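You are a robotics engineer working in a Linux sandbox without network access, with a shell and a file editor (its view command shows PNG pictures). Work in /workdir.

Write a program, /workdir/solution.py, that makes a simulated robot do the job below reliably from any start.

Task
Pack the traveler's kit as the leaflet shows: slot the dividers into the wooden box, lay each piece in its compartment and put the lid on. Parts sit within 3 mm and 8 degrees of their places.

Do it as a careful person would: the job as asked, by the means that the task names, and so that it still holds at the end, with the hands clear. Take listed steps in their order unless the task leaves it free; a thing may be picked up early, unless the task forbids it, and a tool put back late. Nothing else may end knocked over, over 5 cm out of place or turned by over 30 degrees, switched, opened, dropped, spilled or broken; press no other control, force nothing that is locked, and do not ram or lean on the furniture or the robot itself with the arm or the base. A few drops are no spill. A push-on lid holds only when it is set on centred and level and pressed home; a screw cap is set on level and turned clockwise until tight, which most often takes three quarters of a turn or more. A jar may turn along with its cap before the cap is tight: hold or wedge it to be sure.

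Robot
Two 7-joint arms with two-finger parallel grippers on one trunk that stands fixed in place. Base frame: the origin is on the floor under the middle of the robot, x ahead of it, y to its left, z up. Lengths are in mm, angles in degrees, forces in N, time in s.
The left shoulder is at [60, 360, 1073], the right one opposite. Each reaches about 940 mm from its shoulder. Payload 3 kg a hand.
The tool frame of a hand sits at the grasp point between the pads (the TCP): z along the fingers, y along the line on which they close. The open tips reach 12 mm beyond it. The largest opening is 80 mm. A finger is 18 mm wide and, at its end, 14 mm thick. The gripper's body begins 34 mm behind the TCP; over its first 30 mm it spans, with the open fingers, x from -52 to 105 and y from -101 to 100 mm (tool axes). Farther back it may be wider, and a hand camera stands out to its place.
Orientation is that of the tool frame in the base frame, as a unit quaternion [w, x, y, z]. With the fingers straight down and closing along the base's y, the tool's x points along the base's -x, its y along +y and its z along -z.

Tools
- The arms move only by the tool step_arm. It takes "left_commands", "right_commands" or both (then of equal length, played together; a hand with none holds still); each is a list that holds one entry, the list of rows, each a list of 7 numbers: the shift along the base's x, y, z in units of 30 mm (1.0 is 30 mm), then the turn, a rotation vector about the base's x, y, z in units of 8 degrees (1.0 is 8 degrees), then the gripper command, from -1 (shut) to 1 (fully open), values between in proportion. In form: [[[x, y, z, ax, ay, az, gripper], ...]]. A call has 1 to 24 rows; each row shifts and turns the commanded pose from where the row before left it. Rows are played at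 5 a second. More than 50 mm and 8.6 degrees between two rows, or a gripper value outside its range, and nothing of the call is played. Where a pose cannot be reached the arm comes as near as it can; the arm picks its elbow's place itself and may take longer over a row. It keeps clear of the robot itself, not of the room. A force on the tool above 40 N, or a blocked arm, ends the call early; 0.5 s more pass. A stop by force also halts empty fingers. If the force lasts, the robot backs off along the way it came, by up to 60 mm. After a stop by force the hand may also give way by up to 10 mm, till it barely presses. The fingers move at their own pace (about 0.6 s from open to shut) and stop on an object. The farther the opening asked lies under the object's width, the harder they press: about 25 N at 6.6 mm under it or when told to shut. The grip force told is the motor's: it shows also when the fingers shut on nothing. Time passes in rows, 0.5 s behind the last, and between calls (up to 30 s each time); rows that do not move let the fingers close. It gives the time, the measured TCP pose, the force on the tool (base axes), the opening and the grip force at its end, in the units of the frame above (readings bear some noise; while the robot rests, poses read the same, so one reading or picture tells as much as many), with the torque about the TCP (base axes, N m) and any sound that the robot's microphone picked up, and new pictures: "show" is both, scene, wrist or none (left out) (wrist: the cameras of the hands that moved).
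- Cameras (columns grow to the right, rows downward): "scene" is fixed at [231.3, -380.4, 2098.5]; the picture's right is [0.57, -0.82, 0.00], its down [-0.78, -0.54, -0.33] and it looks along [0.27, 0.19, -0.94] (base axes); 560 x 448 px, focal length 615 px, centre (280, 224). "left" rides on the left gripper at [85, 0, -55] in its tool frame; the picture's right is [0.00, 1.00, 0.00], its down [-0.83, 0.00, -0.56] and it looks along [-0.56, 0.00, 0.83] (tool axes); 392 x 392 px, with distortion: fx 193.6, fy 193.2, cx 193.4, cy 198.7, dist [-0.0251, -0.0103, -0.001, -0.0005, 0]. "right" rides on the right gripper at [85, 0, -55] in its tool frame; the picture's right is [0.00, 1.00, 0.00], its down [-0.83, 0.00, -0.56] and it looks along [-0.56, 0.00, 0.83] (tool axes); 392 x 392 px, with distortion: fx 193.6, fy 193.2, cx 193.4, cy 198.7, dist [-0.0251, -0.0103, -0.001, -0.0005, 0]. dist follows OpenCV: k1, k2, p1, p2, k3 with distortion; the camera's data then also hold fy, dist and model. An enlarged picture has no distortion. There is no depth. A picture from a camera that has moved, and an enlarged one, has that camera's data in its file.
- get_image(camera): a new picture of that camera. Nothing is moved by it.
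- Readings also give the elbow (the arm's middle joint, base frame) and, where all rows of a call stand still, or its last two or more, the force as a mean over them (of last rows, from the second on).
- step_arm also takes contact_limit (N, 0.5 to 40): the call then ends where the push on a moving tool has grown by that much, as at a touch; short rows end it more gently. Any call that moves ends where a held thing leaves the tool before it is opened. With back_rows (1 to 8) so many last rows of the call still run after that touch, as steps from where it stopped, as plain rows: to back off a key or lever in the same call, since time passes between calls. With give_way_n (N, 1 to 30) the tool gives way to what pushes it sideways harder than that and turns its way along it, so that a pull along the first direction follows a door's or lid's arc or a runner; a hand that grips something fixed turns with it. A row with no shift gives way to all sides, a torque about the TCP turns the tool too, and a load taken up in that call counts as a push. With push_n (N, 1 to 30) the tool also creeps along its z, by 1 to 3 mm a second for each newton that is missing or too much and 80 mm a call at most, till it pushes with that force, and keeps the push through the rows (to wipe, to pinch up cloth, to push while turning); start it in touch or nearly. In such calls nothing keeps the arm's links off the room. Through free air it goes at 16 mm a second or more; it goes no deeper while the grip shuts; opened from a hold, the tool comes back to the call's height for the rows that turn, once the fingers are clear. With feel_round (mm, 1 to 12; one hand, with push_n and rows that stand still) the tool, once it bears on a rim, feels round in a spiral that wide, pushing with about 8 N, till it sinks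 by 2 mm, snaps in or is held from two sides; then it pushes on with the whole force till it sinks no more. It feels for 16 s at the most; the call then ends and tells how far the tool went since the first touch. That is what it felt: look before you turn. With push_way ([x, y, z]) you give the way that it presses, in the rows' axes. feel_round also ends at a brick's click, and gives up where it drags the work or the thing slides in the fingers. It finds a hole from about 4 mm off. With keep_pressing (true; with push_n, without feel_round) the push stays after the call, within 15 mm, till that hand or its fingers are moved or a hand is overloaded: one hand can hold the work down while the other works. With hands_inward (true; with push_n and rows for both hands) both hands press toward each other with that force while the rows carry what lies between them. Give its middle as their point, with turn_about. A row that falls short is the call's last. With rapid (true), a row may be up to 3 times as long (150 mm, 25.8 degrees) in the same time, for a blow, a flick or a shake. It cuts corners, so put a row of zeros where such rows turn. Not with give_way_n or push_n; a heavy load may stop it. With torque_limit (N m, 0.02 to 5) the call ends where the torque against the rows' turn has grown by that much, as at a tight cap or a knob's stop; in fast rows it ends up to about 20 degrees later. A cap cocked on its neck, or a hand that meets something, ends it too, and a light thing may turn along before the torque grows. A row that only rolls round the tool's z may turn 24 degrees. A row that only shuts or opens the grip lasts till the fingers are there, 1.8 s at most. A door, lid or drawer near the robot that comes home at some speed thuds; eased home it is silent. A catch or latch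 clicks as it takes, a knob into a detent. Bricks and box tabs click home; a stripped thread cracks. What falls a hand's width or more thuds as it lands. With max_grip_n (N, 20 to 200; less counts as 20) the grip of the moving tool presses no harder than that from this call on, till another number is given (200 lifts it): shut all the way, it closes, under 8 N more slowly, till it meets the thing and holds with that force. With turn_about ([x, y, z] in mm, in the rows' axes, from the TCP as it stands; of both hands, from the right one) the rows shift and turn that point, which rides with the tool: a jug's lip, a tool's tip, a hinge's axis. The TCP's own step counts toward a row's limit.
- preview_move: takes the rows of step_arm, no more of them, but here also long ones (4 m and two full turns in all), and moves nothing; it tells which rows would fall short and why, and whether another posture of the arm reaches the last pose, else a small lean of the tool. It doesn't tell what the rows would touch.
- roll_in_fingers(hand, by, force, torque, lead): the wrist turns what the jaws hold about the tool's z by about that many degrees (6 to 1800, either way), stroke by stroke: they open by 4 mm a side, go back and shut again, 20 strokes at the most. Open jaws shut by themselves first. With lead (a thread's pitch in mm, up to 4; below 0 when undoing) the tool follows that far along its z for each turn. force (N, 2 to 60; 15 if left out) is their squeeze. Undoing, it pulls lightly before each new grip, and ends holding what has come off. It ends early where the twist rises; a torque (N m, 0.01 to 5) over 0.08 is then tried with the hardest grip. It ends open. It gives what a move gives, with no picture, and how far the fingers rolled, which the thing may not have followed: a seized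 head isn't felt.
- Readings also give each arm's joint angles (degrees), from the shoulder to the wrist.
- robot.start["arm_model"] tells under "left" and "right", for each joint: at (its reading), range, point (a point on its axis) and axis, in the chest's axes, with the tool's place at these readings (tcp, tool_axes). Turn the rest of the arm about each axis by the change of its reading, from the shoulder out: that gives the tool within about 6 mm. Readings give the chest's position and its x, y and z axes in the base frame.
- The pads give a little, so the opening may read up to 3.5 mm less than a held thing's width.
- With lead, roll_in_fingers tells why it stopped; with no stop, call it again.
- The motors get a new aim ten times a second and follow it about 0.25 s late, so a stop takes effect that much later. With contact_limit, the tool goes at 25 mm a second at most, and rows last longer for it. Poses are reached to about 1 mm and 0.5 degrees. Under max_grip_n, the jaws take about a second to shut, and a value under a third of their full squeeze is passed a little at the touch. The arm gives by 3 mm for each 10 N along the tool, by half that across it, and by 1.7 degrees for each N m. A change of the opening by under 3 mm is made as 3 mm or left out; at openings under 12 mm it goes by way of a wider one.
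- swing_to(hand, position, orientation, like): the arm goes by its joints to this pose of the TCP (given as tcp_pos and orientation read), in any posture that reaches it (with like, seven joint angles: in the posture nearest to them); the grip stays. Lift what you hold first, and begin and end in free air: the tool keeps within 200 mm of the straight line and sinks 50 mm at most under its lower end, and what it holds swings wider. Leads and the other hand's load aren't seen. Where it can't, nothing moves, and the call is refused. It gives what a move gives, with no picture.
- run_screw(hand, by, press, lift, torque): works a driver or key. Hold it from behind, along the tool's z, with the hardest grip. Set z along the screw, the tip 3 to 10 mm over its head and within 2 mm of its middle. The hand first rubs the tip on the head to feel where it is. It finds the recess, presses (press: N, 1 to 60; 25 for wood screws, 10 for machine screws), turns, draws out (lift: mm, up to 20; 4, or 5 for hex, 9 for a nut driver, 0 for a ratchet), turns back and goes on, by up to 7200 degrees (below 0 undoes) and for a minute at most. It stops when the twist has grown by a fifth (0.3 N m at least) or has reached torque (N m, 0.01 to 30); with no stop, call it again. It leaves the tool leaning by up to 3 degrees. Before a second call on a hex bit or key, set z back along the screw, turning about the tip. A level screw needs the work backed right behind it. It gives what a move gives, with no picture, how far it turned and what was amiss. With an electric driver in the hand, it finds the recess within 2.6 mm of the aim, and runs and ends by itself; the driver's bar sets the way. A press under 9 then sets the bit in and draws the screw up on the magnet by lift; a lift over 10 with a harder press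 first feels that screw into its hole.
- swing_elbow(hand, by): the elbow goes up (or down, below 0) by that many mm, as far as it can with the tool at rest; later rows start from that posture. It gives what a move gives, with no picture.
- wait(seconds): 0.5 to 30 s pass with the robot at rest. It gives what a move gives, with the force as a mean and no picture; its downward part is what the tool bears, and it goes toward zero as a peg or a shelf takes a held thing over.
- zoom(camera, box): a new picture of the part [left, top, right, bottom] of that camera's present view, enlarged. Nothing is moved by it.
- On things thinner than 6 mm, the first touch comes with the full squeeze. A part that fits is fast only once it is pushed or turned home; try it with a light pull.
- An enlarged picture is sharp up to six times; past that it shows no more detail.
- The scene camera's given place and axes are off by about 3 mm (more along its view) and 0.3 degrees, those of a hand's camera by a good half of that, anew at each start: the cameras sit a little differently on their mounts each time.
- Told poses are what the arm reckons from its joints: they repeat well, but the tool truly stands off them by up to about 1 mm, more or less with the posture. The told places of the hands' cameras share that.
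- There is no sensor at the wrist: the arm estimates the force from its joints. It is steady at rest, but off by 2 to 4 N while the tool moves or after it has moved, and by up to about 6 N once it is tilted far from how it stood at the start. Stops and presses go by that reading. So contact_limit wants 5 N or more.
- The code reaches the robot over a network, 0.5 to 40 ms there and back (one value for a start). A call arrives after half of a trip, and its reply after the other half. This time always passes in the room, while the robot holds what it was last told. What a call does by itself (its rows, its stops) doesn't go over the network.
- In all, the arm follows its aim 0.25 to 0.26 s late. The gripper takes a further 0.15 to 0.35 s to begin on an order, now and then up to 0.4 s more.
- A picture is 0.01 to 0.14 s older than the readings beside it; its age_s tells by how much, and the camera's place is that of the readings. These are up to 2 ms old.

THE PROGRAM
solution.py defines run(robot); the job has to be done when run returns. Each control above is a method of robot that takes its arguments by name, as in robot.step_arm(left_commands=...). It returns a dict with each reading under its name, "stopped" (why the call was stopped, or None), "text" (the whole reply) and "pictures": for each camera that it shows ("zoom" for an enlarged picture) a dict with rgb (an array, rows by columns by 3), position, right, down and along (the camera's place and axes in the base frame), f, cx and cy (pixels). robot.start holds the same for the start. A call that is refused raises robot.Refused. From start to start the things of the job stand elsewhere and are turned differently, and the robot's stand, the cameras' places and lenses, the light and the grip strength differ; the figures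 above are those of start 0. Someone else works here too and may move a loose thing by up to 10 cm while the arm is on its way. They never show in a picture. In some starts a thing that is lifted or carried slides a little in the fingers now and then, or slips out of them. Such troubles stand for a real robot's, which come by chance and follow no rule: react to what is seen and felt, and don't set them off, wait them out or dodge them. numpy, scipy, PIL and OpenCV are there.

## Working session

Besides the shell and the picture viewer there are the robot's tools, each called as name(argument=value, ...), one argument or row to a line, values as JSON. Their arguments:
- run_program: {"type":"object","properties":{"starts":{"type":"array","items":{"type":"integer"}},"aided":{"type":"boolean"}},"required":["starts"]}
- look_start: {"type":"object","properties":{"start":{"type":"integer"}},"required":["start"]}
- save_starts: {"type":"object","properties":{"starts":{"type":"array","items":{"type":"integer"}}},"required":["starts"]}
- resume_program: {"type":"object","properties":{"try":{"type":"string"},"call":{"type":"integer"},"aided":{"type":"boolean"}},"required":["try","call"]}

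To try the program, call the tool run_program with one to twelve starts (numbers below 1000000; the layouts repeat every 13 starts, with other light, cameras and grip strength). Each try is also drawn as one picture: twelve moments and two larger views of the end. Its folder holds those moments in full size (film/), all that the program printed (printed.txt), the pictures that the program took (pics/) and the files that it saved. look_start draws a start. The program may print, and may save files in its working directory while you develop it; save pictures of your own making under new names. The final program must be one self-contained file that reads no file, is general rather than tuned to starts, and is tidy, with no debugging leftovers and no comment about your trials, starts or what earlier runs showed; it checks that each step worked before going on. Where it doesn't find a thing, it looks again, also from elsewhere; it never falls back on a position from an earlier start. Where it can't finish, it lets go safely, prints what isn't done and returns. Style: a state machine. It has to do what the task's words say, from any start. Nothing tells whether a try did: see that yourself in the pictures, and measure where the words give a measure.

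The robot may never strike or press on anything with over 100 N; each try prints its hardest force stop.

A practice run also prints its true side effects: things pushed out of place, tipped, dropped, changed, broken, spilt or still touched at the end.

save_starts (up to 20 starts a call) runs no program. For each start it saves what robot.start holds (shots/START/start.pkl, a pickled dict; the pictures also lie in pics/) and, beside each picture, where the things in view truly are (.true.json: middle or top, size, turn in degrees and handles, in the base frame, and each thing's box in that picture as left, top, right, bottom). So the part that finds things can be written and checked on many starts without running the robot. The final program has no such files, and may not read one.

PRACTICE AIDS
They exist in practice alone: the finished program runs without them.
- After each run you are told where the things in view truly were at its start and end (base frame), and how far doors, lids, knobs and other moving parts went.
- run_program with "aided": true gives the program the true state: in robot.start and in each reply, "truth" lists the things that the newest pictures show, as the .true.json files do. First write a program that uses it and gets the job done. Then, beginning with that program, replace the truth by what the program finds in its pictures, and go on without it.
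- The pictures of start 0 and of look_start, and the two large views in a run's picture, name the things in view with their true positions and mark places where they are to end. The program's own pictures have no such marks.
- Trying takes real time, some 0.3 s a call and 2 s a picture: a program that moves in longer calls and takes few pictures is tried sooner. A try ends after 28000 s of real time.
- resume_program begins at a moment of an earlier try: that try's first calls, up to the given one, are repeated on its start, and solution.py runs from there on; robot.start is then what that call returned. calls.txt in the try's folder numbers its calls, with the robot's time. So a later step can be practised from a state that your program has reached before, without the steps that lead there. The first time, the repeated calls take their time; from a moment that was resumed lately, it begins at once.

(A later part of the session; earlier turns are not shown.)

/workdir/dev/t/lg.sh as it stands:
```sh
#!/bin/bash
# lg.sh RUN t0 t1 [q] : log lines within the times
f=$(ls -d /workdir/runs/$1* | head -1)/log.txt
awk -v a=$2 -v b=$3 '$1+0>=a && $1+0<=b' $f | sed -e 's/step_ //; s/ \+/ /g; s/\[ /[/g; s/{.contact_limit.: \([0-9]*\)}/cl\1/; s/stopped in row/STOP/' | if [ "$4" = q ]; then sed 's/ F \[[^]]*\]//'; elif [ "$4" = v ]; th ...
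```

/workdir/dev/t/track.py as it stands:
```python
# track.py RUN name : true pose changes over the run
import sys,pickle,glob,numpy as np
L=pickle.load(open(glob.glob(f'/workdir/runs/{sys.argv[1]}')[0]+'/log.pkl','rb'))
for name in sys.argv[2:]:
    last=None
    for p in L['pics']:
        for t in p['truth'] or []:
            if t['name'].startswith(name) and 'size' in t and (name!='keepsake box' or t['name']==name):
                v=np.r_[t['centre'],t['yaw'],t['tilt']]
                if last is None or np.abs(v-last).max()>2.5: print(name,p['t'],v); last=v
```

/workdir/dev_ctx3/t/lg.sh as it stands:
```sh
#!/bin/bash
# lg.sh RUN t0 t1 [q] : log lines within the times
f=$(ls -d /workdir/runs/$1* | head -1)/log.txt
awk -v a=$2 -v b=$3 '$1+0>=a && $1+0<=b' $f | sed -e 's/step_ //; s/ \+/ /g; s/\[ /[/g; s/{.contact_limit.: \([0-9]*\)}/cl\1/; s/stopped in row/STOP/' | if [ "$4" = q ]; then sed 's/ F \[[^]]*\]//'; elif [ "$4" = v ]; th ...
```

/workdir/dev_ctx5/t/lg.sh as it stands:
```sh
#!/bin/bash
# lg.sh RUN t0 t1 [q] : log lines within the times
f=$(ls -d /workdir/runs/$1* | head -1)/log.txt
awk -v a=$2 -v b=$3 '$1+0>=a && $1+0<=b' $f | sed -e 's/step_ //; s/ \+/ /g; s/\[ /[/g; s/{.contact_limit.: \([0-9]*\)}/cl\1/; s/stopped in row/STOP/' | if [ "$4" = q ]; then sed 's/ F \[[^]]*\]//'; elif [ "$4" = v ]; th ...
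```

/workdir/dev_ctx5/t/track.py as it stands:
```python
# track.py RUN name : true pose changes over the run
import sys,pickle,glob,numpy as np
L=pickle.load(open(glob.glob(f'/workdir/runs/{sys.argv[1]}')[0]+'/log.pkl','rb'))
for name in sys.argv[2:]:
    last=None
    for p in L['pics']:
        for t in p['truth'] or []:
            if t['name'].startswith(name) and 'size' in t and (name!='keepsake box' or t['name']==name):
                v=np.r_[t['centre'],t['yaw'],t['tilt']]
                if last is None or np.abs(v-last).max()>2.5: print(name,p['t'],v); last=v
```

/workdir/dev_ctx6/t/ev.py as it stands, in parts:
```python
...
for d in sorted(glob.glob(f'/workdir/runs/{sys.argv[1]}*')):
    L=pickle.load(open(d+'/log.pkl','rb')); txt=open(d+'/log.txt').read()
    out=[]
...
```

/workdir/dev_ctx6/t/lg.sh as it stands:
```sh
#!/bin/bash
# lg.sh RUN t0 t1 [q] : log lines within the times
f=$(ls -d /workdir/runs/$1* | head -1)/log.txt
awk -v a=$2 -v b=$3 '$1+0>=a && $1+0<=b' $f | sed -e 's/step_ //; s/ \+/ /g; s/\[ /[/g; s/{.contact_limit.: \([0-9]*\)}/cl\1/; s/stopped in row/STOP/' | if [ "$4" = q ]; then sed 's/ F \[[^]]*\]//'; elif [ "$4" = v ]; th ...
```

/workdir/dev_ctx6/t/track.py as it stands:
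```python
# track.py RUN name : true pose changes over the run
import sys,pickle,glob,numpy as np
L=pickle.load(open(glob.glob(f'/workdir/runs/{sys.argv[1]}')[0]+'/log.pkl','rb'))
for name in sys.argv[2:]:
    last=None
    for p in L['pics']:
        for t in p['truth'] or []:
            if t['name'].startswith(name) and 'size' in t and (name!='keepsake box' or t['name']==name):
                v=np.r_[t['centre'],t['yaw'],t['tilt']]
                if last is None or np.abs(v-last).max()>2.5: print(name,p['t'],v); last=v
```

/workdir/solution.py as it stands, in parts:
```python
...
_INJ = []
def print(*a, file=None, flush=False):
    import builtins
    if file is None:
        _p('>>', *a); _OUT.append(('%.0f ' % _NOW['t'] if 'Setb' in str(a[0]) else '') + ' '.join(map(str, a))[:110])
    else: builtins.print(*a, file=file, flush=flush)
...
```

```bash
cd /workdir && for f in runs/*/log.txt; do awk -v f=$f '/STATE/{st=$0} /left the tool/{print f, "|", st, "|", $1, $5,$6,$7,$8}' $f; done | sed 's/runs\///; s/\/log.txt//' | cut -c1-150; ls runs | wc -l; grep -l "STATE finish" runs/*/log.txt | wc -l
```

```text
013_start0 |  322.8 STATE lay pink tickets | 325.8 n20 [611.5, -336.3, 827.7]
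013_start0 |  322.8 STATE lay pink tickets | 325.8 arm was stopped: stopped
013_start0 |  322.8 STATE lay pink tickets | 325.8 right arm was stopped:
017_start1 |  355.9 STATE survey long divider | 357.1 n8 [754.6, -175.0, 914.7]
017_start1 |  355.9 STATE survey long divider | 357.1 arm was stopped: stopped
017_start1 |  355.9 STATE survey long divider | 357.1 right arm was stopped:
019_start7 |   90.1 STATE level long divider | 91.2 n3 [639.6, 109.3, 829.0]
019_start7 |   90.1 STATE level long divider | 91.2 arm was stopped: stopped
019_start7 |   90.1 STATE level long divider | 91.2 right arm was stopped:
020_start5 |  606.4 STATE lay manila tags | 608.0 n3 [741.7, -404.6, 827.7]
020_start5 |  606.4 STATE lay manila tags | 608.0 arm was stopped: stopped
020_start5 |  606.4 STATE lay manila tags | 608.0 right arm was stopped:
020_start7 |  440.9 STATE lay pink tickets | 443.7 n8 [643.8, -327.5, 827.7]
020_start7 |  440.9 STATE lay pink tickets | 443.7 arm was stopped: stopped
020_start7 |  440.9 STATE lay pink tickets | 443.7 right arm was stopped:
022_start19 |  550.3 STATE lay manila tags | 551.7 n3 [762.2, -392.7, 827.6]
022_start19 |  550.3 STATE lay manila tags | 551.7 arm was stopped: stopped
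022_start19 |  550.3 STATE lay manila tags | 551.7 right arm was stopped:
022_start24 |  104.4 STATE slot long divider | 111.1 n5 [749.9, -106.2, 799.0]
026_start40 |  544.4 STATE lay manila tags | 545.6 n3 [780.4, -363.7, 827.6]
80
54
```

```bash
cd /workdir && W=170 dev/t/lg.sh 019_start7 84 100 | head -30; W=170 dev/t/lg.sh 022_start24 100 125 | head -40; cat dev/t/show.py
```

```text
 84.7 #52 r n3 [640.5, 109.6, 828.8] yaw 84.6 lean 0.1 w 39.8 F [1.0, 1.0, 3.8] 
 84.7 fit19 long divider v[11] q0.95 [642.7 135.3 744. ] -95.3/0.0 moved [0. -0.2 0. ] 0.0 err [-0.3 1.3 0. ] -0.3 tilt 0
 85.9 #54 r n3 [640.3, 109.5, 784.5] yaw 84.6 lean 0.1 w 15.8 F [2.1, 2.0, 2.2] 
 87.7 #55 r n6 [640.0, 109.5, 766.6] yaw 84.6 lean 0.1 w 15.8 F [-1.0, -0.5, 1.4] cl10 
 88.8 #56 r n1 [640.0, 109.5, 766.6] yaw 84.6 lean 0.1 w 2.7 F [-0.9, -0.5, 1.3] 
 90.1 #57 r n4 [640.2, 109.7, 781.8] yaw 84.6 lean 0.1 w 2.7 F [1.9, 0.8, 0.1] 
 90.1 STATE level long divider
 91.2 #58 r n3 [639.6, 109.3, 829.0] yaw 84.6 lean 0.2 w 0.0 F [2.0, 0.6, 0.8] STOP 3 (right hand): the held thing left the tool; the commanded pose is now the measured o
 91.2 SETBACK the right arm was stopped: STOP 3 (right hand): the held thing left the tool; the commanded pose is now the measured one
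 91.2 >> Setback: the right arm was stopped: STOP 3 (right hand): the held thing left the tool; the commanded pose is now the measured one.
 91.2 STATE recover long divider
 92.4 #59 r n3 [639.8, 109.4, 829.2] yaw 84.6 lean 0.1 w 0.0 F [1.9, 0.7, 1.2] 
 93.9 #60 r n1 [639.8, 109.4, 829.2] yaw 84.6 lean 0.1 w 8.0 F [1.8, 0.7, 1.3] 
 94.7 #61 r n1 [639.8, 109.4, 829.2] yaw 84.6 lean 0.1 w 8.0 F [1.9, 0.7, 1.3] 
 94.7 STATE survey long divider
 96.8 #62 r n8 [639.3, 108.7, 1084.7] yaw 84.6 lean 0.3 w 79.9 F [1.3, 0.9, 1.2] 
 98.9 #63 r n8 [567.9, 37.1, 1084.8] yaw 37.9 lean 0.2 w 79.9 F [2.3, 0.9, 1.5] 
 100.2 #63 swing r n0 [688.1, -104.6, 831.2] yaw -90.9 lean 6.0 w 2.2 F [-0.9, 0.0, -0.1] 
 103.2 #64 r n13 [689.6, -104.5, 803.5] yaw -90.9 lean 6.0 w 2.4 F [0.3, -0.3, 0.3] cl12 STOP 12 (right hand): the force on the tool changed by as much as was asked; the 
 104.4 #65 r n4 [689.4, -104.5, 803.5] yaw -90.9 lean 6.0 w 2.4 F [-0.9, -0.7, -0.2] cl12 STOP 4 (right hand): the force on the tool changed by as much as was asked; the 
 104.4 STATE slot long divider
 105.3 #66 r n2 [688.2, -104.6, 828.0] yaw -90.9 lean 6.0 w 2.4 F [1.4, -1.2, -0.7] 
 106.0 #67 r n1 [688.5, -104.6, 829.0] yaw -90.9 lean 6.0 w 2.4 F [0.5, -1.3, 0.0] 
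 107.3 #68 r n4 [757.3, -127.8, 829.1] yaw -71.2 lean 6.1 w 2.4 F [-0.7, -1.0, -0.5] 
 108.0 #69 r n1 [757.2, -128.0, 828.8] yaw -71.3 lean 6.1 w 2.4 F [-0.2, -0.7, -0.5] 
 108.0 held20 long divider v[12] q1.00 [765.6 -153. 805. ] 108.8/0.1 moved [-0.3 0. -0.3] 0.1 err [-0.4 0. 0. ] -0.2 tilt 0
 108.0 slip xyz [-0.4 -0.1 0.2] pitch 0.0
 108.0 held21 long divider v[13] q1.00 [765.5 -153. 805.2] 108.7/0.2 moved [0. 0.1 -0. ] 0.1 err [-0.4 -0. 0.2] -0.3 tilt 0
 108.0 slip xyz [-0. -0.1 -0. ] pitch 0.2
 108.0 fit22 box v[14] q0.84 [758.2 -130.9 739.2] 88.6/0.0 moved [1. 0.4 -0.8] -0.2 err [-1.8 0.1 -0.8] 0.6 tilt 0
 109.5 #73 r n4 [749.7, -105.5, 814.9] yaw -71.3 lean 6.1 w 2.2 F [0.2, -1.1, -0.2] 
 111.1 #74 r n5 [749.9, -106.2, 799.0] yaw -71.3 lean 6.1 w 0.0 F [2.0, -0.6, -0.3] cl6 STOP 5 (right hand): the held thing left the tool; the commanded pose is now the m
 111.8 #75 r n1 [749.8, -106.3, 798.9] yaw -71.3 lean 6.1 w 0.0 F [2.0, -0.6, -0.1] cl6 
 114.9 #76 r n13 [759.2, -104.9, 798.8] yaw -91.3 lean 6.1 w 0.0 F [0.0, 0.0, 0.1] 
 114.9 fit23 box v[15] q0.82 [758.5 -130.6 739.5] 88.8/0.0 moved [0.2 -0.2 -0.5] 0.1 err [-1.5 0.4 -0.5] 0.8 tilt 0
 115.7 #78 r n1 [759.5, -105.5, 794.3] yaw -91.3 lean 6.1 w 0.0 F [0.0, -0.9, 0.8] 
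 118.4 #79 r n13 [759.8, -104.5, 777.8] yaw -91.3 lean 6.2 w 0.0 F [-0.4, 0.0, 2.4] cl9 STOP 11 (right hand): the force on the tool changed by as much as was asked; the c
 119.9 #80 r n6 [760.0, -105.0, 777.7] yaw -91.3 lean 6.3 w 0.0 F [0.5, -0.3, 2.9] cl9 STOP 5 (right hand): the force on the tool changed by as much as was asked; the com
 121.6 #81 r n6 [758.8, -105.5, 797.4] yaw -91.3 lean 6.3 w 0.0 F [-0.4, -1.4, -0.7] 
 121.6 fit24 box v[16] q0.81 [758.3 -130.8 739. ] 88.7/0.0 moved [-0.1 0.1 -1. ] -0.0 err [-1.7 0.2 -1. ] 0.7 tilt 0
 121.6 fit25 box v[17] q0.84 [758.4 -130.7 739.2] 88.7/0.0 moved [0. -0.1 -0.8] 0.0 err [-1.6 0.3 -0.8] 0.7 tilt 0
 122.5 #84 r n1 [757.9, -105.5, 794.3] yaw -91.3 lean 6.3 w 0.0 F [0.0, -0.7, -0.5] 
# usage: show.py RUN fitids(f12) / picids(p3) ... [-s size] [-c cols]
exec(open('/workdir/dev/t/lib.py').read())
def loadrun(r):
    d=glob.glob(f'/workdir/runs/{r}*')[0]
    L=pickle.load(open(d+'/log.pkl','rb'))
    for p in L['pics']: p['rgb']=cv2.imdecode(p['png'],1)
    return L
if __name__=='__main__':
    a=sys.argv[2:]; size=448; cols=3
    if '-s' in a: i=a.index('-s'); size=int(a[i+1]); del a[i:i+2]
    if '-c' in a: i=a.index('-c'); cols=int(a[i+1]); del a[i:i+2]
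    L=loadrun(sys.argv[1]); ims=[];lab=[]
    for x in a:
        if x[0]=='p': ims.append(L['pics'][int(x[1:])]['rgb']); lab.append(x)
        else:
            im={}
            for y in x[1:].split('+'):
                f=L['fits'][int(y)]
                for vi in f['views']:
                    v=mkview(L['pics'][vi],f['mount'])
                    im[vi]=draw(v,f['out'],KINDS[f['name']].edges,[(f['out'],WALLS)] if f['name']=='box' else [],im=im.get(vi))
            for vi in im: ims.append(im[vi]); lab.append(f'{x} p{vi}')
    ims=[(255*(i/255.)**0.7) for i in ims]
    mont(ims,cols,'a.png',lab,size)
```

```bash
cd /workdir && W=200 dev/t/lg.sh 019_start7 94 130 | grep -v '#' | head -30; python3 dev/t/track.py 019_start7 'long divider' | tail -8;  python3 dev/t/track.py 022_start24 'long divider' | tail -8; python3 dev/t/track.py 017_start1 'long divider' | tail -5
```

```text
 94.7 STATE survey long divider
 105.1 fit20 box v[12, 13, 14] q0.98 [765.5 -125.8 740.1] 106.3/0.0 moved [-3. 3.4 0.1] 1.3 err [-0.5 1.2 0.1] -179.7 tilt 0
 105.1 fit21 lid v[12, 13, 14] q0.91 [791.2 139.8 740. ] 97.1/0.0 moved [1.6 -1.3 0. ] 1.1 err [-0.8 1.8 -10.5] -179.9 tilt 0
 105.1 fit22 divider rest v[12, 13, 14] q0.73 [608.4 138.5 740. ] 84.7/0.0 moved [2.5 -0.2 0. ] 0.7 
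 105.1 fit23 pink tickets v[12, 13, 14] q0.94 [615.5 -363. 740. ] 23.0/0.0 moved [-0.1 1.1 0. ] 0.5 err [0.5 1. -0.2] 0.0 tilt 0
 105.1 fit24 stamp box v[12, 13, 14] q0.74 [663.3 -151.2 740. ] 17.4/0.0 moved [1.5 0.4 0. ] 2.4 err [-0.7 0.8 -0.2] -0.6 tilt 0
 105.1 fit25 teal tape v[12, 13, 14] q0.96 [873.1 -303.2 740. ] 0.0/0.0 moved [1.1 0.8 0. ] 0.0 err [0.1 1.8 0.5] -47.0 tilt 0
 105.1 fit26 red tape v[12, 13, 14] q0.73 [933.7 -455.9 740. ] 0.0/0.0 moved [3.7 0.1 0. ] 0.0 err [0.7 2.1 0.5] 34.0 tilt 0
 105.1 fit27 tree tin v[12, 13, 14] q0.72 [696. -287.4 740. ] 0.0/0.0 moved [0. 0.6 0. ] 0.0 err [1. 1.6 0. ] -170.0 tilt 0
 105.1 fit28 manila tags v[12, 13, 14] q0.94 [720.3 -383.5 740. ] 12.9/0.0 moved [-0.1 -1.6 0. ] -2.1 err [0.3 1.5 0.4] 179.9 tilt 0
 105.1 fit29 key rest v[12, 13, 14] q0.80 [596.4 -64. 740. ] 114.7/0.0 moved [1.7 -1.2 0. ] 2.2 
 105.1 fit30 bee tin v[12, 13, 14] q0.32 [586.8 -447.8 740. ] 0.0/0.0 moved [0.8 0.2 0. ] 0.0 err [-0.2 0.2 0. ] -6.0 tilt 0
 105.1 dividers {'long ': [642.0, 135.0, 85.0], 'first': [575.0, 141.0, 85.0], 'secon': [609.0, 138.0, 85.0]}
 120.2 sign long divider -0.146
 120.2 ident31 long divider v[15] q0.93 [643. 135.7 744. ] -95.3/0.0 moved [1. -0.5 0. ] -180.0 err [-0. 1.7 0. ] -0.3 tilt 0
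 120.2 STATE choose long divider
 121.4 sign long divider 0.143
 121.4 ident32 long divider v[16] q0.93 [643. 135.6 744. ] -95.3/0.0 moved [0.2 0. 0. ] 0.0 err [0. 1.6 0. ] -0.3 tilt 0
 121.4 STATE plan_packing long divider
 121.4 STATE fetch long divider
 124.5 fit33 long divider v[17] q0.99 [642.7 135.6 744. ] -95.2/0.0 moved [-0. -0.3 0. ] 0.1 err [-0.3 1.6 0. ] -0.2 tilt 0
 130.0 STATE level long divider
long divider 11.6 [643. 134. 755. -95.   0.]
long divider 142.3 [ 767. -106.  818.  -94.    1.]
long divider 148.7 [ 767. -128.  784.  -74.    0.]
long divider 161.6 [ 767. -128.  756.  -74.    0.]
long divider 244.2 [ 764. -128.  756.  -74.    0.]
long divider 11.7 [637. 121. 755. -89.   0.]
long divider 108.0 [ 766. -153.  816.  109.    0.]
long divider 114.9 [ 759. -132.  756.  109.    0.]
long divider 315.6 [ 749. -151.  818.  -77.    0.]
long divider 322.3 [ 588.   53. 1071. -142.    0.]
long divider 325.7 [ 698. -153. 1071. -162.    0.]
long divider 328.5 [ 731. -383. 1071.  178.    0.]
long divider 354.0 [ 749. -150.  818.  -77.    0.]
```

```bash
cd /workdir && cat dev/build.sh && cat > dev/inj1.py <<'E'
MOST_SETBACKS = 14
_run0 = _run
def experiment(robot):
    rng = np.random.default_rng(int(abs(robot.start['left_tcp_pos'][0]) * 10 + abs(robot.start['right_tcp_pos'][1]) * 1000))
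    _INJ.append(['long divider', 'slot', int(rng.integers(9, 16))])
    _INJ.append([['bee tin', 'tree tin', 'teal tape'][rng.integers(3)], 'lay', int(rng.integers(3, 16))])
    _INJ.append(['key', 'lay', int(rng.integers(2, 9))])
    _INJ.append(['lid', 'fit_lid', int(rng.integers(2, 8))])
    print(str(_INJ))
    _run0(robot)
E
dev/build.sh dbg dev/inj1.py && tail -5 solution.py
```

```text
#!/bin/bash
# usage: build.sh [final | dbg [experiment.py]]
cd /workdir/dev
if [ "$1" = final ]; then cat p[0-9].py > ../solution.py; else cat p[0-9].py dbg.py $2 > ../solution.py; fi
python3 -c "import ast;ast.parse(open('/workdir/solution.py').read())" && wc -l ../solution.py
2082 ../solution.py
    except Exception:
        _p(traceback.format_exc()); _OUT.append(traceback.format_exc()[-300:])
    finally:
        pickle.dump(_LOG, open('log.pkl', 'wb'))
        builtins.print('\n'.join(_OUT)[-1200:]); builtins.print('pics', len(_LOG['pics']), 'cpu %.0f' % (_time.process_time() - t0))cat: dev/inj1.py: No such file or directory
```

run_program(
  starts=[42,43,45,47],
  aided=true,
)

```text
start 42: the program ran to its end; ended at 448 s after 355 calls; force stops 0; side effects: none; picture: runs/028_start42/film.png
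truly, at the start (base frame, mm): keepsake box middle [775.0, -130.0, 760.0], turned -90.0 degrees; long divider middle [667.0, 100.0, 755.0], turned -83.0 degrees; short divider middle [600.0, 92.0, 755.0], turned -83.0 degrees; short divider middle [634.0, 96.0, 755.0], turned -83.0 degrees; bee seal tin middle [902.0, -206.0, 748.0], turned -170.0 degrees; tree seal tin middle [643.0, -263.0, 748.0], turned -152.0 degrees; teal washi tape middle [916.0, -462.0, 747.0], turned -75.0 degrees; postage stamp box middle [790.0, -375.0, 748.0], turned -126.0 degrees; pink ticket bundle middle [647.0, -409.0, 748.0], turned -55.0 degrees; manila tag bundle middle [857.0, -303.0, 747.0], turned 94.0 degrees; red washi tape middle [778.0, -442.0, 747.0], turned 156.0 degrees; little brass key middle [605.0, -123.0, 753.0], turned -56.0 degrees; keepsake box lid middle [799.0, 139.0, 756.0], turned -89.0 degrees; divider rest middle [634.0, 96.0, 746.0], turned -83.0 degrees; teal box inner wall middle [735.0, 327.0, 741.0], turned to -0.0 degrees (shut 90.0, open 0.0); teal box left front ear middle [607.0, 387.0, 741.0], turned to -0.0 degrees (shut 90.0, open 0.0)
truly, at the end (base frame, mm): keepsake box middle [753.0, -142.0, 760.0], turned -85.0 degrees; long divider middle [754.0, -142.0, 756.0], turned -85.0 degrees; short divider middle [756.0, -166.0, 756.0], turned -175.0 degrees; short divider middle [750.0, -98.0, 756.0], turned -175.0 degrees; bee seal tin middle [775.0, -55.0, 753.0], turned -86.0 degrees; tree seal tin middle [643.0, -263.0, 748.0], turned -152.0 degrees; teal washi tape middle [916.0, -462.0, 747.0], turned -75.0 degrees; postage stamp box middle [790.0, -375.0, 748.0], turned -126.0 degrees; pink ticket bundle middle [647.0, -409.0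, 748.0], turned -55.0 degrees; manila tag bundle middle [857.0, -303.0, 747.0], turned 94.0 degrees; red washi tape middle [778.0, -442.0, 747.0], turned 156.0 degrees; little brass key middle [605.0, -123.0, 753.0], turned -56.0 degrees; keepsake box lid middle [799.0, 139.0, 756.0], turned -89.0 degrees; teal box left front ear middle [607.0, 387.0, 741.0], turned to -0.0 degrees (shut 90.0, open 0.0); teal box left side middle [606.0, 489.0, 741.0], turned to 0.0 degrees (shut 90.0, open 0.0); key rest middle [604.0, -123.0, 745.0], turned -56.0 degrees
truly, parts that move: teal box inner wall turns from 90 (shut) to 0 (open) degrees: -0 at the start, -0 to -0 on the way, -0 at the end; teal box left front ear turns from 90 (shut) to 0 (open) degrees: -0 at the start, -0 to -0 on the way, -0 at the end; teal box left side turns from 90 (shut) to 0 (open) degrees: 0 at the start, 0 to 0 on the way, 0 at the end; teal box left back ear turns from 90 (shut) to 0 (open) degrees: 0 at the start, 0 to 0 on the way, 0 at the end
266 Setback: the bee tin has turned in the fingers.
337 bee  [-6.6 -5.4] -1
337 Setback: the bee tin can't be reached in its compartment.
358 bee  [-5.7 -6. ] -1
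358 Setback: the bee tin can't be reached in its compartment.
379 bee  [-6.4 -5.4] -1
379 Setback: the bee tin can't be reached in its compartment.
400 bee  [-5.7 -5.7] -2
400 Setback: the bee tin can't be reached in its compartment.
422 bee  [-5.7 -5.9] -1
422 Setback: the bee tin can't be reached in its compartment.
442 bee  [-5.8 -6.2] -1
442 Setback: the bee tin can't be reached in its compartment.
Not done: bee tin, tree tin, teal tape, stamp box, pink tickets, manila tags, red tape, key, lid
pics 82 cpu 25

start 43: the program ran to its end; ended at 764 s after 618 calls; force stops 0; side effects: none; picture: runs/028_start43/film.png
truly, at the start (base frame, mm): keepsake box middle [740.0, -222.0, 760.0], turned -91.0 degrees; long divider middle [683.0, 70.0, 755.0], turned -88.0 degrees; short divider middle [615.0, 68.0, 755.0], turned -88.0 degrees; short divider middle [649.0, 69.0, 755.0], turned -88.0 degrees; bee seal tin middle [881.0, -251.0, 748.0], turned 26.0 degrees; tree seal tin middle [606.0, -402.0, 748.0], turned -94.0 degrees; teal washi tape middle [809.0, -517.0, 747.0], turned 174.0 degrees; postage stamp box middle [644.0, -583.0, 748.0], turned 174.0 degrees; pink ticket bundle middle [856.0, -423.0, 748.0], turned 136.0 degrees; manila tag bundle middle [683.0, -411.0, 747.0], turned 3.0 degrees; red washi tape middle [780.0, -452.0, 747.0], turned 159.0 degrees; little brass key middle [609.0, -237.0, 753.0], turned -112.0 degrees; keepsake box lid middle [823.0, 61.0, 756.0], turned -94.0 degrees; divider rest middle [649.0, 69.0, 746.0], turned -88.0 degrees; teal box inner wall middle [735.0, 227.0, 741.0], turned to -0.0 degrees (shut 90.0, open 0.0); teal box wall top middle [735.0, 257.0, 741.0], turned to -0.0 degrees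 (shut 90.0, open 0.0)
truly, at the end (base frame, mm): keepsake box middle [748.0, -222.0, 760.0], turned -90.0 degrees; long divider middle [747.0, -222.0, 756.0], turned -90.0 degrees; short divider middle [747.0, -247.0, 756.0], turned 180.0 degrees; short divider middle [748.0, -178.0, 756.0], turned 180.0 degrees; bee seal tin middle [780.0, -143.0, 753.0], turned -91.0 degrees; pink ticket bundle middle [782.0, -291.0, 753.0], turned -91.0 degrees; little brass key middle [714.0, -293.0, 762.0], turned -90.0 degrees; keepsake box lid middle [748.0, -222.0, 790.0], turned -90.0 degrees; key rest middle [609.0, -235.0, 745.0], turned -112.0 degrees; teal box left side middle [606.0, 389.0, 741.0], turned to 0.0 degrees (shut 90.0, open 0.0); teal box left back ear middle [607.0, 490.0, 741.0], turned to 0.0 degrees (shut 90.0, open 0.0); teal box left front ear middle [607.0, 287.0, 741.0], turned to -0.0 degrees (shut 90.0, open 0.0); teal box middle [735.0, 389.0, 741.0], turned 0.0 degrees; teal box back wall middle [735.0, 491.0, 741.0], turned to -0.0 degrees (shut 90.0, open 0.0)
truly, parts that move: teal box inner wall turns from 90 (shut) to 0 (open) degrees: -0 at the start, -0 to -0 on the way, -0 at the end; teal box wall top turns from 90 (shut) to 0 (open) degrees: -0 at the start, -0 to -0 on the way, -0 at the end; teal box left side turns from 90 (shut) to 0 (open) degrees: 0 at the start, 0 to 0 on the way, 0 at the end; teal box left back ear turns from 90 (shut) to 0 (open) degrees: 0 at the start, 0 to 0 on the way, 0 at the end; teal box left front ear turns from 90 (shut) to 0 (open) degrees: -0 at the start, -0 to -0 on the way, -0 at the end; teal box back wall turns from 90 (shut) to 0 (open) degrees: -0 at the start, -0 to -0 on the way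, -0 at the end
80 Setback: the held thing slipped out of the fingers.
108 Setback: the long divider is not where it was.
355 tree [3.3 1.6] 0
656 bee  [-1.1 -1.9] -1
675 Setback: the held thing slipped out of the fingers.
pics 151 cpu 31

start 45: the program ran to its end; ended at 854 s after 678 calls; force stops 0; side effects: none; picture: runs/028_start45/film.png
truly, at the start (base frame, mm): keepsake box middle [779.0, -116.0, 760.0], turned -89.0 degrees; long divider middle [649.0, 148.0, 755.0], turned -95.0 degrees; short divider middle [581.0, 153.0, 755.0], turned -95.0 degrees; short divider middle [615.0, 150.0, 755.0], turned -95.0 degrees; bee seal tin middle [877.0, -448.0, 748.0], turned -18.0 degrees; tree seal tin middle [652.0, -458.0, 748.0], turned 31.0 degrees; teal washi tape middle [839.0, -312.0, 747.0], turned 142.0 degrees; postage stamp box middle [589.0, -70.0, 748.0], turned 90.0 degrees; pink ticket bundle middle [564.0, -194.0, 748.0], turned -109.0 degrees; manila tag bundle middle [763.0, -392.0, 747.0], turned 30.0 degrees; red washi tape middle [911.0, -113.0, 747.0], turned 125.0 degrees; little brass key middle [643.0, -159.0, 753.0], turned -80.0 degrees; keepsake box lid middle [805.0, 152.0, 756.0], turned -77.0 degrees; divider rest middle [615.0, 150.0, 746.0], turned -95.0 degrees; teal box inner wall middle [735.0, 327.0, 741.0], turned to -0.0 degrees (shut 90.0, open 0.0); teal box left front ear middle [607.0, 387.0, 741.0], turned to -0.0 degrees (shut 90.0, open 0.0)
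truly, at the end (base frame, mm): keepsake box middle [758.0, -124.0, 760.0], turned -99.0 degrees; long divider middle [758.0, -124.0, 756.0], turned -99.0 degrees; short divider middle [754.0, -148.0, 756.0], turned 171.0 degrees; short divider middle [765.0, -80.0, 756.0], turned 171.0 degrees; teal washi tape middle [794.0, -119.0, 752.0], turned 60.0 degrees; postage stamp box middle [726.0, -108.0, 753.0], turned -100.0 degrees; pink ticket bundle middle [780.0, -198.0, 753.0], turned -99.0 degrees; red washi tape middle [794.0, -119.0, 767.0], turned -5.0 degrees; little brass key middle [715.0, -188.0, 762.0], turned -99.0 degrees; keepsake box lid middle [758.0, -124.0, 790.0], turned -99.0 degrees; teal box left front ear middle [607.0, 387.0, 741.0], turned to -0.0 degrees (shut 90.0, open 0.0); teal box left side middle [606.0, 489.0, 741.0], turned to 0.0 degrees (shut 90.0, open 0.0); key rest middle [641.0, -158.0, 745.0], turned -80.0 degrees; teal box left back ear middle [607.0, 590.0, 741.0], turned to 0.0 degrees (shut 90.0, open 0.0); teal box front wall middle [735.0, 387.0, 741.0], turned to -0.0 degrees (shut 90.0, open 0.0); teal box middle [735.0, 489.0, 741.0], turned 0.0 degrees
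truly, parts that move: teal box inner wall turns from 90 (shut) to 0 (open) degrees: -0 at the start, -0 to -0 on the way, -0 at the end; teal box left front ear turns from 90 (shut) to 0 (open) degrees: -0 at the start, -0 to -0 on the way, -0 at the end; teal box left side turns from 90 (shut) to 0 (open) degrees: 0 at the start, 0 to 0 on the way, 0 at the end; teal box left back ear turns from 90 (shut) to 0 (open) degrees: 0 at the start, 0 to 0 on the way, 0 at the end; teal box wall top turns from 90 (shut) to 0 (open) degrees: -0 at the start, -0 to -0 on the way, -0 at the end; teal box front wall turns from 90 (shut) to 0 (open) degrees: -0 at the start, -0 to -0 on the way, -0 at the end
256 Setback: the bee tin has turned in the fingers.
529 Setback: no way to the red tape was found.
663 Setback: the held thing slipped out of the fingers.
780 bee  [-2.2  0.1] 1
pics 154 cpu 31

start 47: the program ran to its end; ended at 705 s after 564 calls; force stops 0; side effects: none; picture: runs/028_start47/film.png
truly, at the start (base frame, mm): keepsake box middle [813.0, -147.0, 760.0], turned -80.0 degrees; long divider middle [665.0, 130.0, 755.0], turned -90.0 degrees; short divider middle [597.0, 129.0, 755.0], turned -90.0 degrees; short divider middle [631.0, 129.0, 755.0], turned -90.0 degrees; bee seal tin middle [715.0, -478.0, 748.0], turned -172.0 degrees; tree seal tin middle [795.0, -369.0, 748.0], turned 5.0 degrees; teal washi tape middle [791.0, -434.0, 747.0], turned -143.0 degrees; postage stamp box middle [655.0, -57.0, 748.0], turned 104.0 degrees; pink ticket bundle middle [605.0, -291.0, 748.0], turned -173.0 degrees; manila tag bundle middle [930.0, -338.0, 747.0], turned 133.0 degrees; red washi tape middle [855.0, -444.0, 747.0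], turned 23.0 degrees; little brass key middle [618.0, -169.0, 753.0], turned -98.0 degrees; keepsake box lid middle [805.0, 127.0, 756.0], turned -94.0 degrees; divider rest middle [631.0, 129.0, 746.0], turned -90.0 degrees; key rest middle [617.0, -168.0, 745.0], turned -98.0 degrees; teal box left front ear middle [607.0, 387.0, 741.0], turned to -0.0 degrees (shut 90.0, open 0.0)
truly, at the end (base frame, mm): keepsake box middle [765.0, -138.0, 760.0], turned -84.0 degrees; long divider middle [764.0, -138.0, 756.0], turned -84.0 degrees; short divider middle [767.0, -162.0, 756.0], turned -174.0 degrees; short divider middle [760.0, -94.0, 756.0], turned -174.0 degrees; bee seal tin middle [791.0, -56.0, 753.0], turned -84.0 degrees; tree seal tin middle [723.0, -63.0, 753.0], turned -84.0 degrees; teal washi tape middle [797.0, -124.0, 752.0], turned 132.0 degrees; postage stamp box middle [729.0, -133.0, 753.0], turned -84.0 degrees; pink ticket bundle middle [805.0, -203.0, 753.0], turned -84.0 degrees; manila tag bundle middle [738.0, -212.0, 752.0], turned 96.0 degrees; red washi tape middle [841.0, -439.0, 747.0], turned 14.0 degrees; little brass key middle [618.0, -169.0, 753.0], turned -98.0 degrees; keepsake box lid middle [805.0, 127.0, 756.0], turned -94.0 degrees; key rest middle [617.0, -168.0, 745.0], turned -98.0 degrees; teal box left front ear middle [607.0, 387.0, 741.0], turned to -0.0 degrees (shut 90.0, open 0.0); teal box left side middle [606.0, 489.0, 741.0], turned to 0.0 degrees (shut 90.0, open 0.0)
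truly, parts that move: teal box left front ear turns from 90 (shut) to 0 (open) degrees: -0 at the start, -0 to -0 on the way, -0 at the end; teal box left side turns from 90 (shut) to 0 (open) degrees: 0 at the start, 0 to 0 on the way, 0 at the end; teal box left back ear turns from 90 (shut) to 0 (open) degrees: 0 at the start, 0 to 0 on the way, 0 at the end; teal box inner wall turns from 90 (shut) to 0 (open) degrees: -0 at the start, -0 to -0 on the way, -0 at the end; teal box wall top turns from 90 (shut) to 0 (open) degrees: -0 at the start, -0 to -0 on the way, -0 at the end
332 tree [ 4.8 -2.1] 4
556 Setback: the held thing slipped out of the fingers.
580 Setback: the red tape is not where it was.
601 Setback: the red tape is not where it was.
620 Setback: the red tape is not where it was.
642 Setback: the red tape is not where it was.
670 Setback: the fingers found no red tape.
699 Setback: the fingers found no red tape.
Not done: red tape, key, lid
pics 122 cpu 23
```

```bash
cd /workdir && W=170 dev/t/lg.sh 028_start42 250 340 | cut -c1-190 | head -110
```

```text
 250.0 #182 r n2 [840.9, -422.2, 828.6] yaw 26.5 lean 0.1 w 50.2 F [-0.3, 1.1, -0.3] 
 250.0 fit45 bee tin v[37] q0.84 [843.3 -419.5 740. ] 161.5/0.0 moved [-1.7 -2.9 0. ] 0.0 err [4.3 1.5 0. ] 0.5 tilt 0
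 251.4 #184 r n4 [842.8, -419.9, 777.0] yaw 26.3 lean 0.0 w 50.2 F [-0.5, 1.7, 0.5] 
 253.1 #185 r n6 [842.8, -419.5, 759.0] yaw 26.5 lean 0.1 w 50.2 F [0.4, 0.8, 0.5] cl10 
 254.7 #186 r n1 [842.8, -419.4, 758.9] yaw 26.5 lean 0.1 w 38.6 F [0.5, 0.6, 0.5] 
 254.7 held46 bee tin v[38] q0.75 [848. -418.3 737.6] 161.5/1.1 moved [-4.3 -2.4 -2.4] 0.1 err [8.1 3.8 -2.4] 0.5 tilt 0
 254.7 slip xyz [-5.1 -1.3 2.4] pitch 1.1
 256.1 #188 r n4 [843.0, -419.6, 773.9] yaw 26.5 lean 0.1 w 38.6 F [0.9, 1.2, -0.9] 
 256.1 STATE lay bee tin
 257.2 #189 r n3 [843.2, -419.7, 827.6] yaw 26.5 lean 0.1 w 38.3 F [0.0, 0.8, -0.8] 
 258.7 #190 r n5 [810.0, -345.8, 828.4] yaw 26.5 lean 0.1 w 38.3 F [-0.3, 1.0, -0.1] 
 261.4 #191 r n11 [795.6, -192.9, 827.8] yaw 86.5 lean 0.1 w 38.3 F [-0.2, 0.7, -0.8] 
 262.5 #192 swing r n0 [794.9, -193.2, 828.2] yaw 86.9 lean 0.3 w 38.3 F [-0.6, 0.4, -0.1] 
 264.8 #193 r n9 [782.3, -59.1, 828.1] yaw 139.8 lean 0.2 w 38.3 F [-0.9, 0.8, -0.9] 
 265.9 #194 swing r n0 [782.3, -59.5, 827.7] yaw 139.7 lean 0.2 w 38.3 F [0.0, 1.1, -1.1] 
 265.9 held47 bee tin v[39] q0.70 [783.4 -60. 808.2] -85.3/1.0 moved [5.3 3.7 1.7] 0.0 err [-1.5 1.8 -0.8] 8.7 tilt 0
 265.9 slip xyz [7.1 1.1 -1.6] pitch -2.0
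 265.9 SETBACK the bee tin has turned in the fingers
 265.9 >> Setback: the bee tin has turned in the fingers.
 265.9 STATE recover bee tin
 267.1 #196 r n3 [782.3, -59.2, 827.8] yaw 139.7 lean 0.2 w 38.3 F [0.0, 1.0, -1.1] 
 267.8 #197 r n1 [782.3, -59.3, 827.8] yaw 139.7 lean 0.2 w 38.3 F [0.0, 1.0, -1.2] 
 267.8 STATE put_back bee tin
 270.5 #198 r n11 [796.6, -212.2, 828.3] yaw 79.4 lean 0.4 w 38.3 F [0.5, 1.0, -0.9] 
 271.5 #199 swing r n0 [797.0, -211.7, 828.1] yaw 79.4 lean 0.1 w 38.3 F [0.7, 1.0, -0.7] 
 273.8 #200 r n9 [810.1, -345.9, 828.6] yaw 26.7 lean 0.1 w 38.3 F [-0.8, 2.3, -0.9] 
 275.3 #201 r n5 [842.5, -418.8, 827.9] yaw 26.8 lean 0.1 w 38.3 F [-0.5, 1.6, -0.7] 
 276.4 #202 r n3 [842.5, -420.1, 779.2] yaw 26.7 lean 0.1 w 38.3 F [0.2, 0.9, 0.0] 
 278.3 #203 r n7 [842.7, -419.5, 759.4] yaw 26.7 lean 0.1 w 38.3 F [-0.6, 1.4, 0.4] cl8 
 279.8 #204 r n3 [842.6, -419.5, 759.4] yaw 26.7 lean 0.1 w 50.5 F [-0.8, 1.5, -0.4] 
 279.8 STATE survey bee tin
 282.5 #205 r n11 [823.4, -418.2, 1084.9] yaw 26.3 lean 0.2 w 80.0 F [0.7, 0.9, -0.9] 
 283.6 #206 swing r n0 [824.5, -416.0, 1086.1] yaw 26.3 lean 0.1 w 80.0 F [-0.4, 2.0, -0.9] 
 285.9 #207 r n9 [686.6, -174.3, 1084.9] yaw 32.4 lean 0.3 w 80.0 F [1.4, 0.7, -0.2] 
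 288.2 #208 r n8 [568.0, 37.1, 1085.1] yaw 38.1 lean 0.3 w 80.0 F [0.2, 1.0, 0.7] 
 289.3 #209 swing r n0 [568.1, 37.2, 1085.1] yaw 37.9 lean 0.2 w 80.0 F [0.1, 1.0, -0.8] 
 291.4 #211 r n8 [672.7, -160.9, 1085.6] yaw 18.3 lean 0.4 w 80.0 F [1.1, 0.7, 0.1] 
 293.2 #213 r n6 [704.2, -346.2, 1085.1] yaw -2.1 lean 0.1 w 80.0 F [0.2, 0.6, -0.3] 
 294.5 #214 swing r n0 [705.1, -345.9, 1085.0] yaw -2.1 lean 0.3 w 80.0 F [0.7, 1.1, 0.2] 
 295.4 #215 r n2 [705.0, -381.7, 1084.9] yaw -1.9 lean 0.3 w 80.0 F [0.1, 0.7, 0.0] 
 295.4 fit48 box v[40, 41, 42] q0.95 [754.2 -140.2 739.4] 95.0/0.0 moved [-0.2 -0.1 -0.6] -4.0 err [1.2 1.8 -0.6] -180.0 tilt 0
 295.4 fit49 lid v[40, 41, 42] q1.00 [799.6 141.5 740. ] 91.0/0.0 moved [0.4 0.8 0. ] -0.1 err [0.6 2.5 -10.5] 180.0 tilt 0
 295.4 fit50 divider rest v[40, 41, 42] q0.74 [634.3 98.7 740. ] 96.6/0.0 moved [0.3 -0.7 0. ] -0.3 
 295.4 fit51 pink tickets v[40, 41, 42] q0.97 [648.6 -407.8 740. ] 125.3/0.0 moved [0. -0.2 0. ] -0.1 err [1.6 1.2 0. ] -179.7 tilt 0
 295.4 fit52 stamp box v[40, 41, 42] q0.50 [791.3 -373.7 740. ] 53.4/0.0 moved [0.2 0. 0. ] 0.2 err [1.3 1.3 -0.1] 179.4 tilt 0
 295.4 fit53 teal tape v[40, 41, 42] q0.80 [918. -461.3 740. ] 0.0/0.0 moved [0.4 0. 0. ] 0.0 err [2. 0.7 0.5] 75.0 tilt 0
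 295.4 fit54 red tape v[40, 41, 42] q0.74 [779.4 -440.9 740. ] 0.0/0.0 moved [0.3 0.3 0. ] 0.0 err [1.4 1.1 0.5] -156.0 tilt 0
 295.4 fit55 tree tin v[40, 41, 42] q0.88 [644.7 -261.4 740. ] 0.0/0.0 moved [-0. 0.1 0. ] 0.0 err [1.7 1.6 0. ] 152.0 tilt 0
 295.4 fit56 manila tags v[40, 41, 42] q0.97 [858.1 -301.9 740. ] 93.7/0.0 moved [0.4 0.2 0. ] 0.2 err [1.1 1.1 0.4] -0.3 tilt 0
 295.4 fit57 key rest v[40, 41, 42] q0.83 [603.7 -120.6 740. ] 124.2/0.0 moved [0.6 0. 0. ] -0.2 
 295.4 fit58 bee tin v[40, 41, 42] q0.63 [842.5 -420.1 742.3] 161.7/2.0 moved [-4.3 -3.7 0. ] 0.0 err [3.2 1.8 2.3] 8.7 tilt 0
 295.4 fit59 stamp box v[40, 41, 42] q0.50 [791.3 -373.7 740. ] 53.3/0.0 moved [1. -0.8 0. ] 0.8 err [1.3 1.3 -0.1] 179.3 tilt 0
 295.4 STATE choose bee tin
 298.4 #217 r n4 [824.3, -416.1, 1084.2] yaw -4.1 lean 0.3 w 80.0 F [0.3, 1.1, -0.7] 
 300.3 #218 r n7 [827.6, -415.4, 880.3] yaw -4.6 lean 0.2 w 80.0 F [0.0, 0.8, -0.3] 
 300.3 ident60 bee tin v[43] q0.60 [841.1 -421.5 742.3] 153.7/2.0 moved [0.9 1.8 0. ] -8.0 err [1.9 0.4 2.3] 0.7 tilt 0
 300.3 STATE plan_packing bee tin
 300.3 STATE fetch bee tin
 301.6 #220 r n3 [810.1, -346.4, 880.0] yaw -4.6 lean 0.2 w 49.9 F [0.1, 0.6, -1.3] 
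 302.9 #221 r n4 [809.9, -345.4, 880.2] yaw 18.6 lean 2.1 w 49.9 F [0.2, -0.1, -0.1] 
 304.0 #222 r n3 [839.5, -420.7, 880.1] yaw 18.8 lean 2.1 w 49.9 F [0.3, 2.3, -0.7] 
 304.9 #223 r n2 [840.4, -421.6, 828.9] yaw 18.6 lean 2.1 w 49.9 F [-0.5, 1.8, 0.7] 
 304.9 fit61 bee tin v[44] q0.57 [840.9 -421.3 742.3] 153.7/2.0 moved [0.3 -0.1 -0. ] -0.0 err [1.6 0.6 2.3] 0.7 tilt 0
 306.2 #225 r n4 [839.9, -421.5, 779.2] yaw 18.6 lean 2.0 w 49.9 F [-0.6, 0.3, -1.2] 
 308.0 #226 r n6 [839.9, -421.4, 761.4] yaw 18.6 lean 2.0 w 49.9 F [0.2, 1.1, -1.1] cl10 
 309.6 #227 r n1 [840.0, -421.4, 761.4] yaw 18.6 lean 2.0 w 38.6 F [0.2, 1.1, -1.2] 
 309.6 held62 bee tin v[45] q0.71 [848. -419.8 737.8] 153.8/1.0 moved [-5.8 -4.2 -4.7] 0.0 err [9.2 2.2 -2.2] 0.8 tilt 0
 309.6 slip xyz [-8.1 -1.2 4.8] pitch 3.0
 310.9 #229 r n4 [839.8, -421.3, 776.5] yaw 18.6 lean 2.0 w 38.6 F [0.4, 0.5, -0.4] 
 310.9 STATE lay bee tin
 312.0 #230 r n3 [840.0, -421.4, 828.6] yaw 18.6 lean 2.0 w 38.6 F [0.6, 1.0, -0.6] 
 313.5 #231 r n5 [809.8, -346.1, 828.1] yaw 18.6 lean 2.0 w 38.6 F [0.5, 0.8, -0.7] 
 316.2 #232 r n11 [795.3, -192.8, 828.9] yaw 82.6 lean 1.0 w 38.6 F [-0.3, 0.4, -0.9] 
 317.4 #233 swing r n0 [795.0, -193.5, 828.6] yaw 83.0 lean 0.7 w 38.6 F [-0.5, 0.9, -0.4] 
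 320.0 #234 r n10 [781.5, -57.7, 828.8] yaw 139.9 lean 0.3 w 38.6 F [0.3, 1.2, -0.2] 
 321.0 #235 swing r n0 [781.5, -58.2, 828.3] yaw 139.8 lean 0.4 w 38.6 F [0.5, 2.0, 0.3] 
 321.7 #236 r n1 [781.4, -58.0, 828.4] yaw 139.8 lean 0.4 w 38.6 F [0.3, 1.6, 0.2] 
 321.7 held63 bee tin v[46] q0.72 [781.7 -57.6 807.6] -85.1/1.2 moved [5.8 4.8 2.7] 0.0 err [-0.4 1.5 0.6] 0.9 tilt 2
 321.7 slip xyz [8. 0.7 -2.9] pitch -1.5
 321.7 fit64 box v[47] q0.83 [753.6 -141.3 739.7] -85.3/0.0 moved [1. -0.6 -0.3] -0.3 err [0.6 0.7 -0.3] -0.3 tilt 0
 323.0 #239 r n3 [775.7, -54.4, 808.2] yaw 139.8 lean 0.2 w 38.6 F [-0.3, 1.6, 0.2] 
 325.1 #240 r n11 [776.2, -54.0, 792.2] yaw 139.9 lean 0.3 w 38.6 F [0.2, 1.1, 1.1] cl6 STOP 8 (right hand): the force on the tool changed by as much as was asked; the co
 326.2 #241 r n6 [776.4, -54.2, 792.2] yaw 139.9 lean 0.2 w 38.6 F [1.0, 0.8, 0.5] cl6 STOP 3 (right hand): the force on the tool changed by as much as was asked; the com
 327.3 #242 r n3 [775.8, -54.3, 792.2] yaw 139.9 lean 0.3 w 41.8 F [0.0, 0.6, 0.3] 
 328.6 #243 r n4 [775.7, -54.9, 816.8] yaw 139.9 lean 0.2 w 41.8 F [1.0, 0.3, -1.2] 
 328.6 STATE choose bee tin
 328.6 STATE verify bee tin
 329.3 #244 r n1 [775.7, -55.0, 828.1] yaw 139.9 lean 0.2 w 41.8 F [0.2, 0.2, -1.2] 
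 330.7 #245 r n2 [775.5, -54.4, 879.7] yaw 139.9 lean 0.2 w 79.8 F [0.0, 1.9, -1.0] 
 333.2 #246 r n10 [773.0, -59.3, 879.3] yaw 80.9 lean 0.1 w 79.8 F [-0.8, 1.5, -1.2] 
 335.8 #247 r n10 [770.4, -63.9, 880.2] yaw 22.5 lean 0.1 w 79.8 F [0.2, 1.0, -0.8] 
 337.0 #248 swing r n0 [770.8, -63.5, 879.5] yaw 22.7 lean 0.1 w 79.8 F [0.0, 0.6, -0.6] 
 337.0 fit65 box v[48] q0.88 [754.2 -142.7 739.5] -85.3/0.0 moved [1.5 0.4 -0.5] -0.0 err [1.2 -0.7 -0.5] -0.3 tilt 0
 337.0 fit66 box v[49] q0.74 [754.2 -141.9 739.5] -85.3/0.0 moved [-0.9 0.1 0. ] 0.0 err [1.2 0.1 -0.5] -0.3 tilt 0
 337.0 ident67 bee tin v[50] q0.78 [776.1 -53.7 744.5] -86.3/0.0 moved [-6.6 -5.4 0. ] -1.0 err [1.1 1.3 -0.5] -0.3 tilt 0
 337.0 off bee tin [-6.6 -5.4 0. ] -1.0 lean 0.0
 337.0 >> 337 bee [-6.6 -5.4] -1
 337.0 SETBACK the bee tin can't be reached in its compartment
 337.0 >> Setback: the bee tin can't be reached in its compartment.
 337.0 STATE recover bee tin
 337.9 #252 r n1 [770.8, -63.6, 879.6] yaw 22.7 lean 0.1 w 79.8 F [-0.1, 0.7, -0.4] 
 338.6 #253 r n1 [770.8, -63.5, 879.6] yaw 22.7 lean 0.1 w 79.8 F [-0.1, 0.7, -0.3] 
 338.6 STATE survey bee tin
```

```bash
cd /workdir && W=170 dev/t/lg.sh 028_start42 225 251 | grep -v '#' | cut -c1-190; python3 dev/t/show.py 028_start42 f44 f45 f46 f47 f61 f62 -s 400 -c 3
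```

```text
 232.9 STATE choose bee tin
 245.1 ident44 bee tin v[36] q0.91 [840.8 -421.8 740. ] 161.5/0.0 moved [-2.6 1.4 0. ] 1.0 err [1.8 -0.8 0. ] 0.5 tilt 0
 245.1 STATE plan_packing bee tin
 245.1 STATE fetch bee tin
 250.0 fit45 bee tin v[37] q0.84 [843.3 -419.5 740. ] 161.5/0.0 moved [-1.7 -2.9 0. ] 0.0 err [4.3 1.5 0. ] 0.5 tilt 0
```

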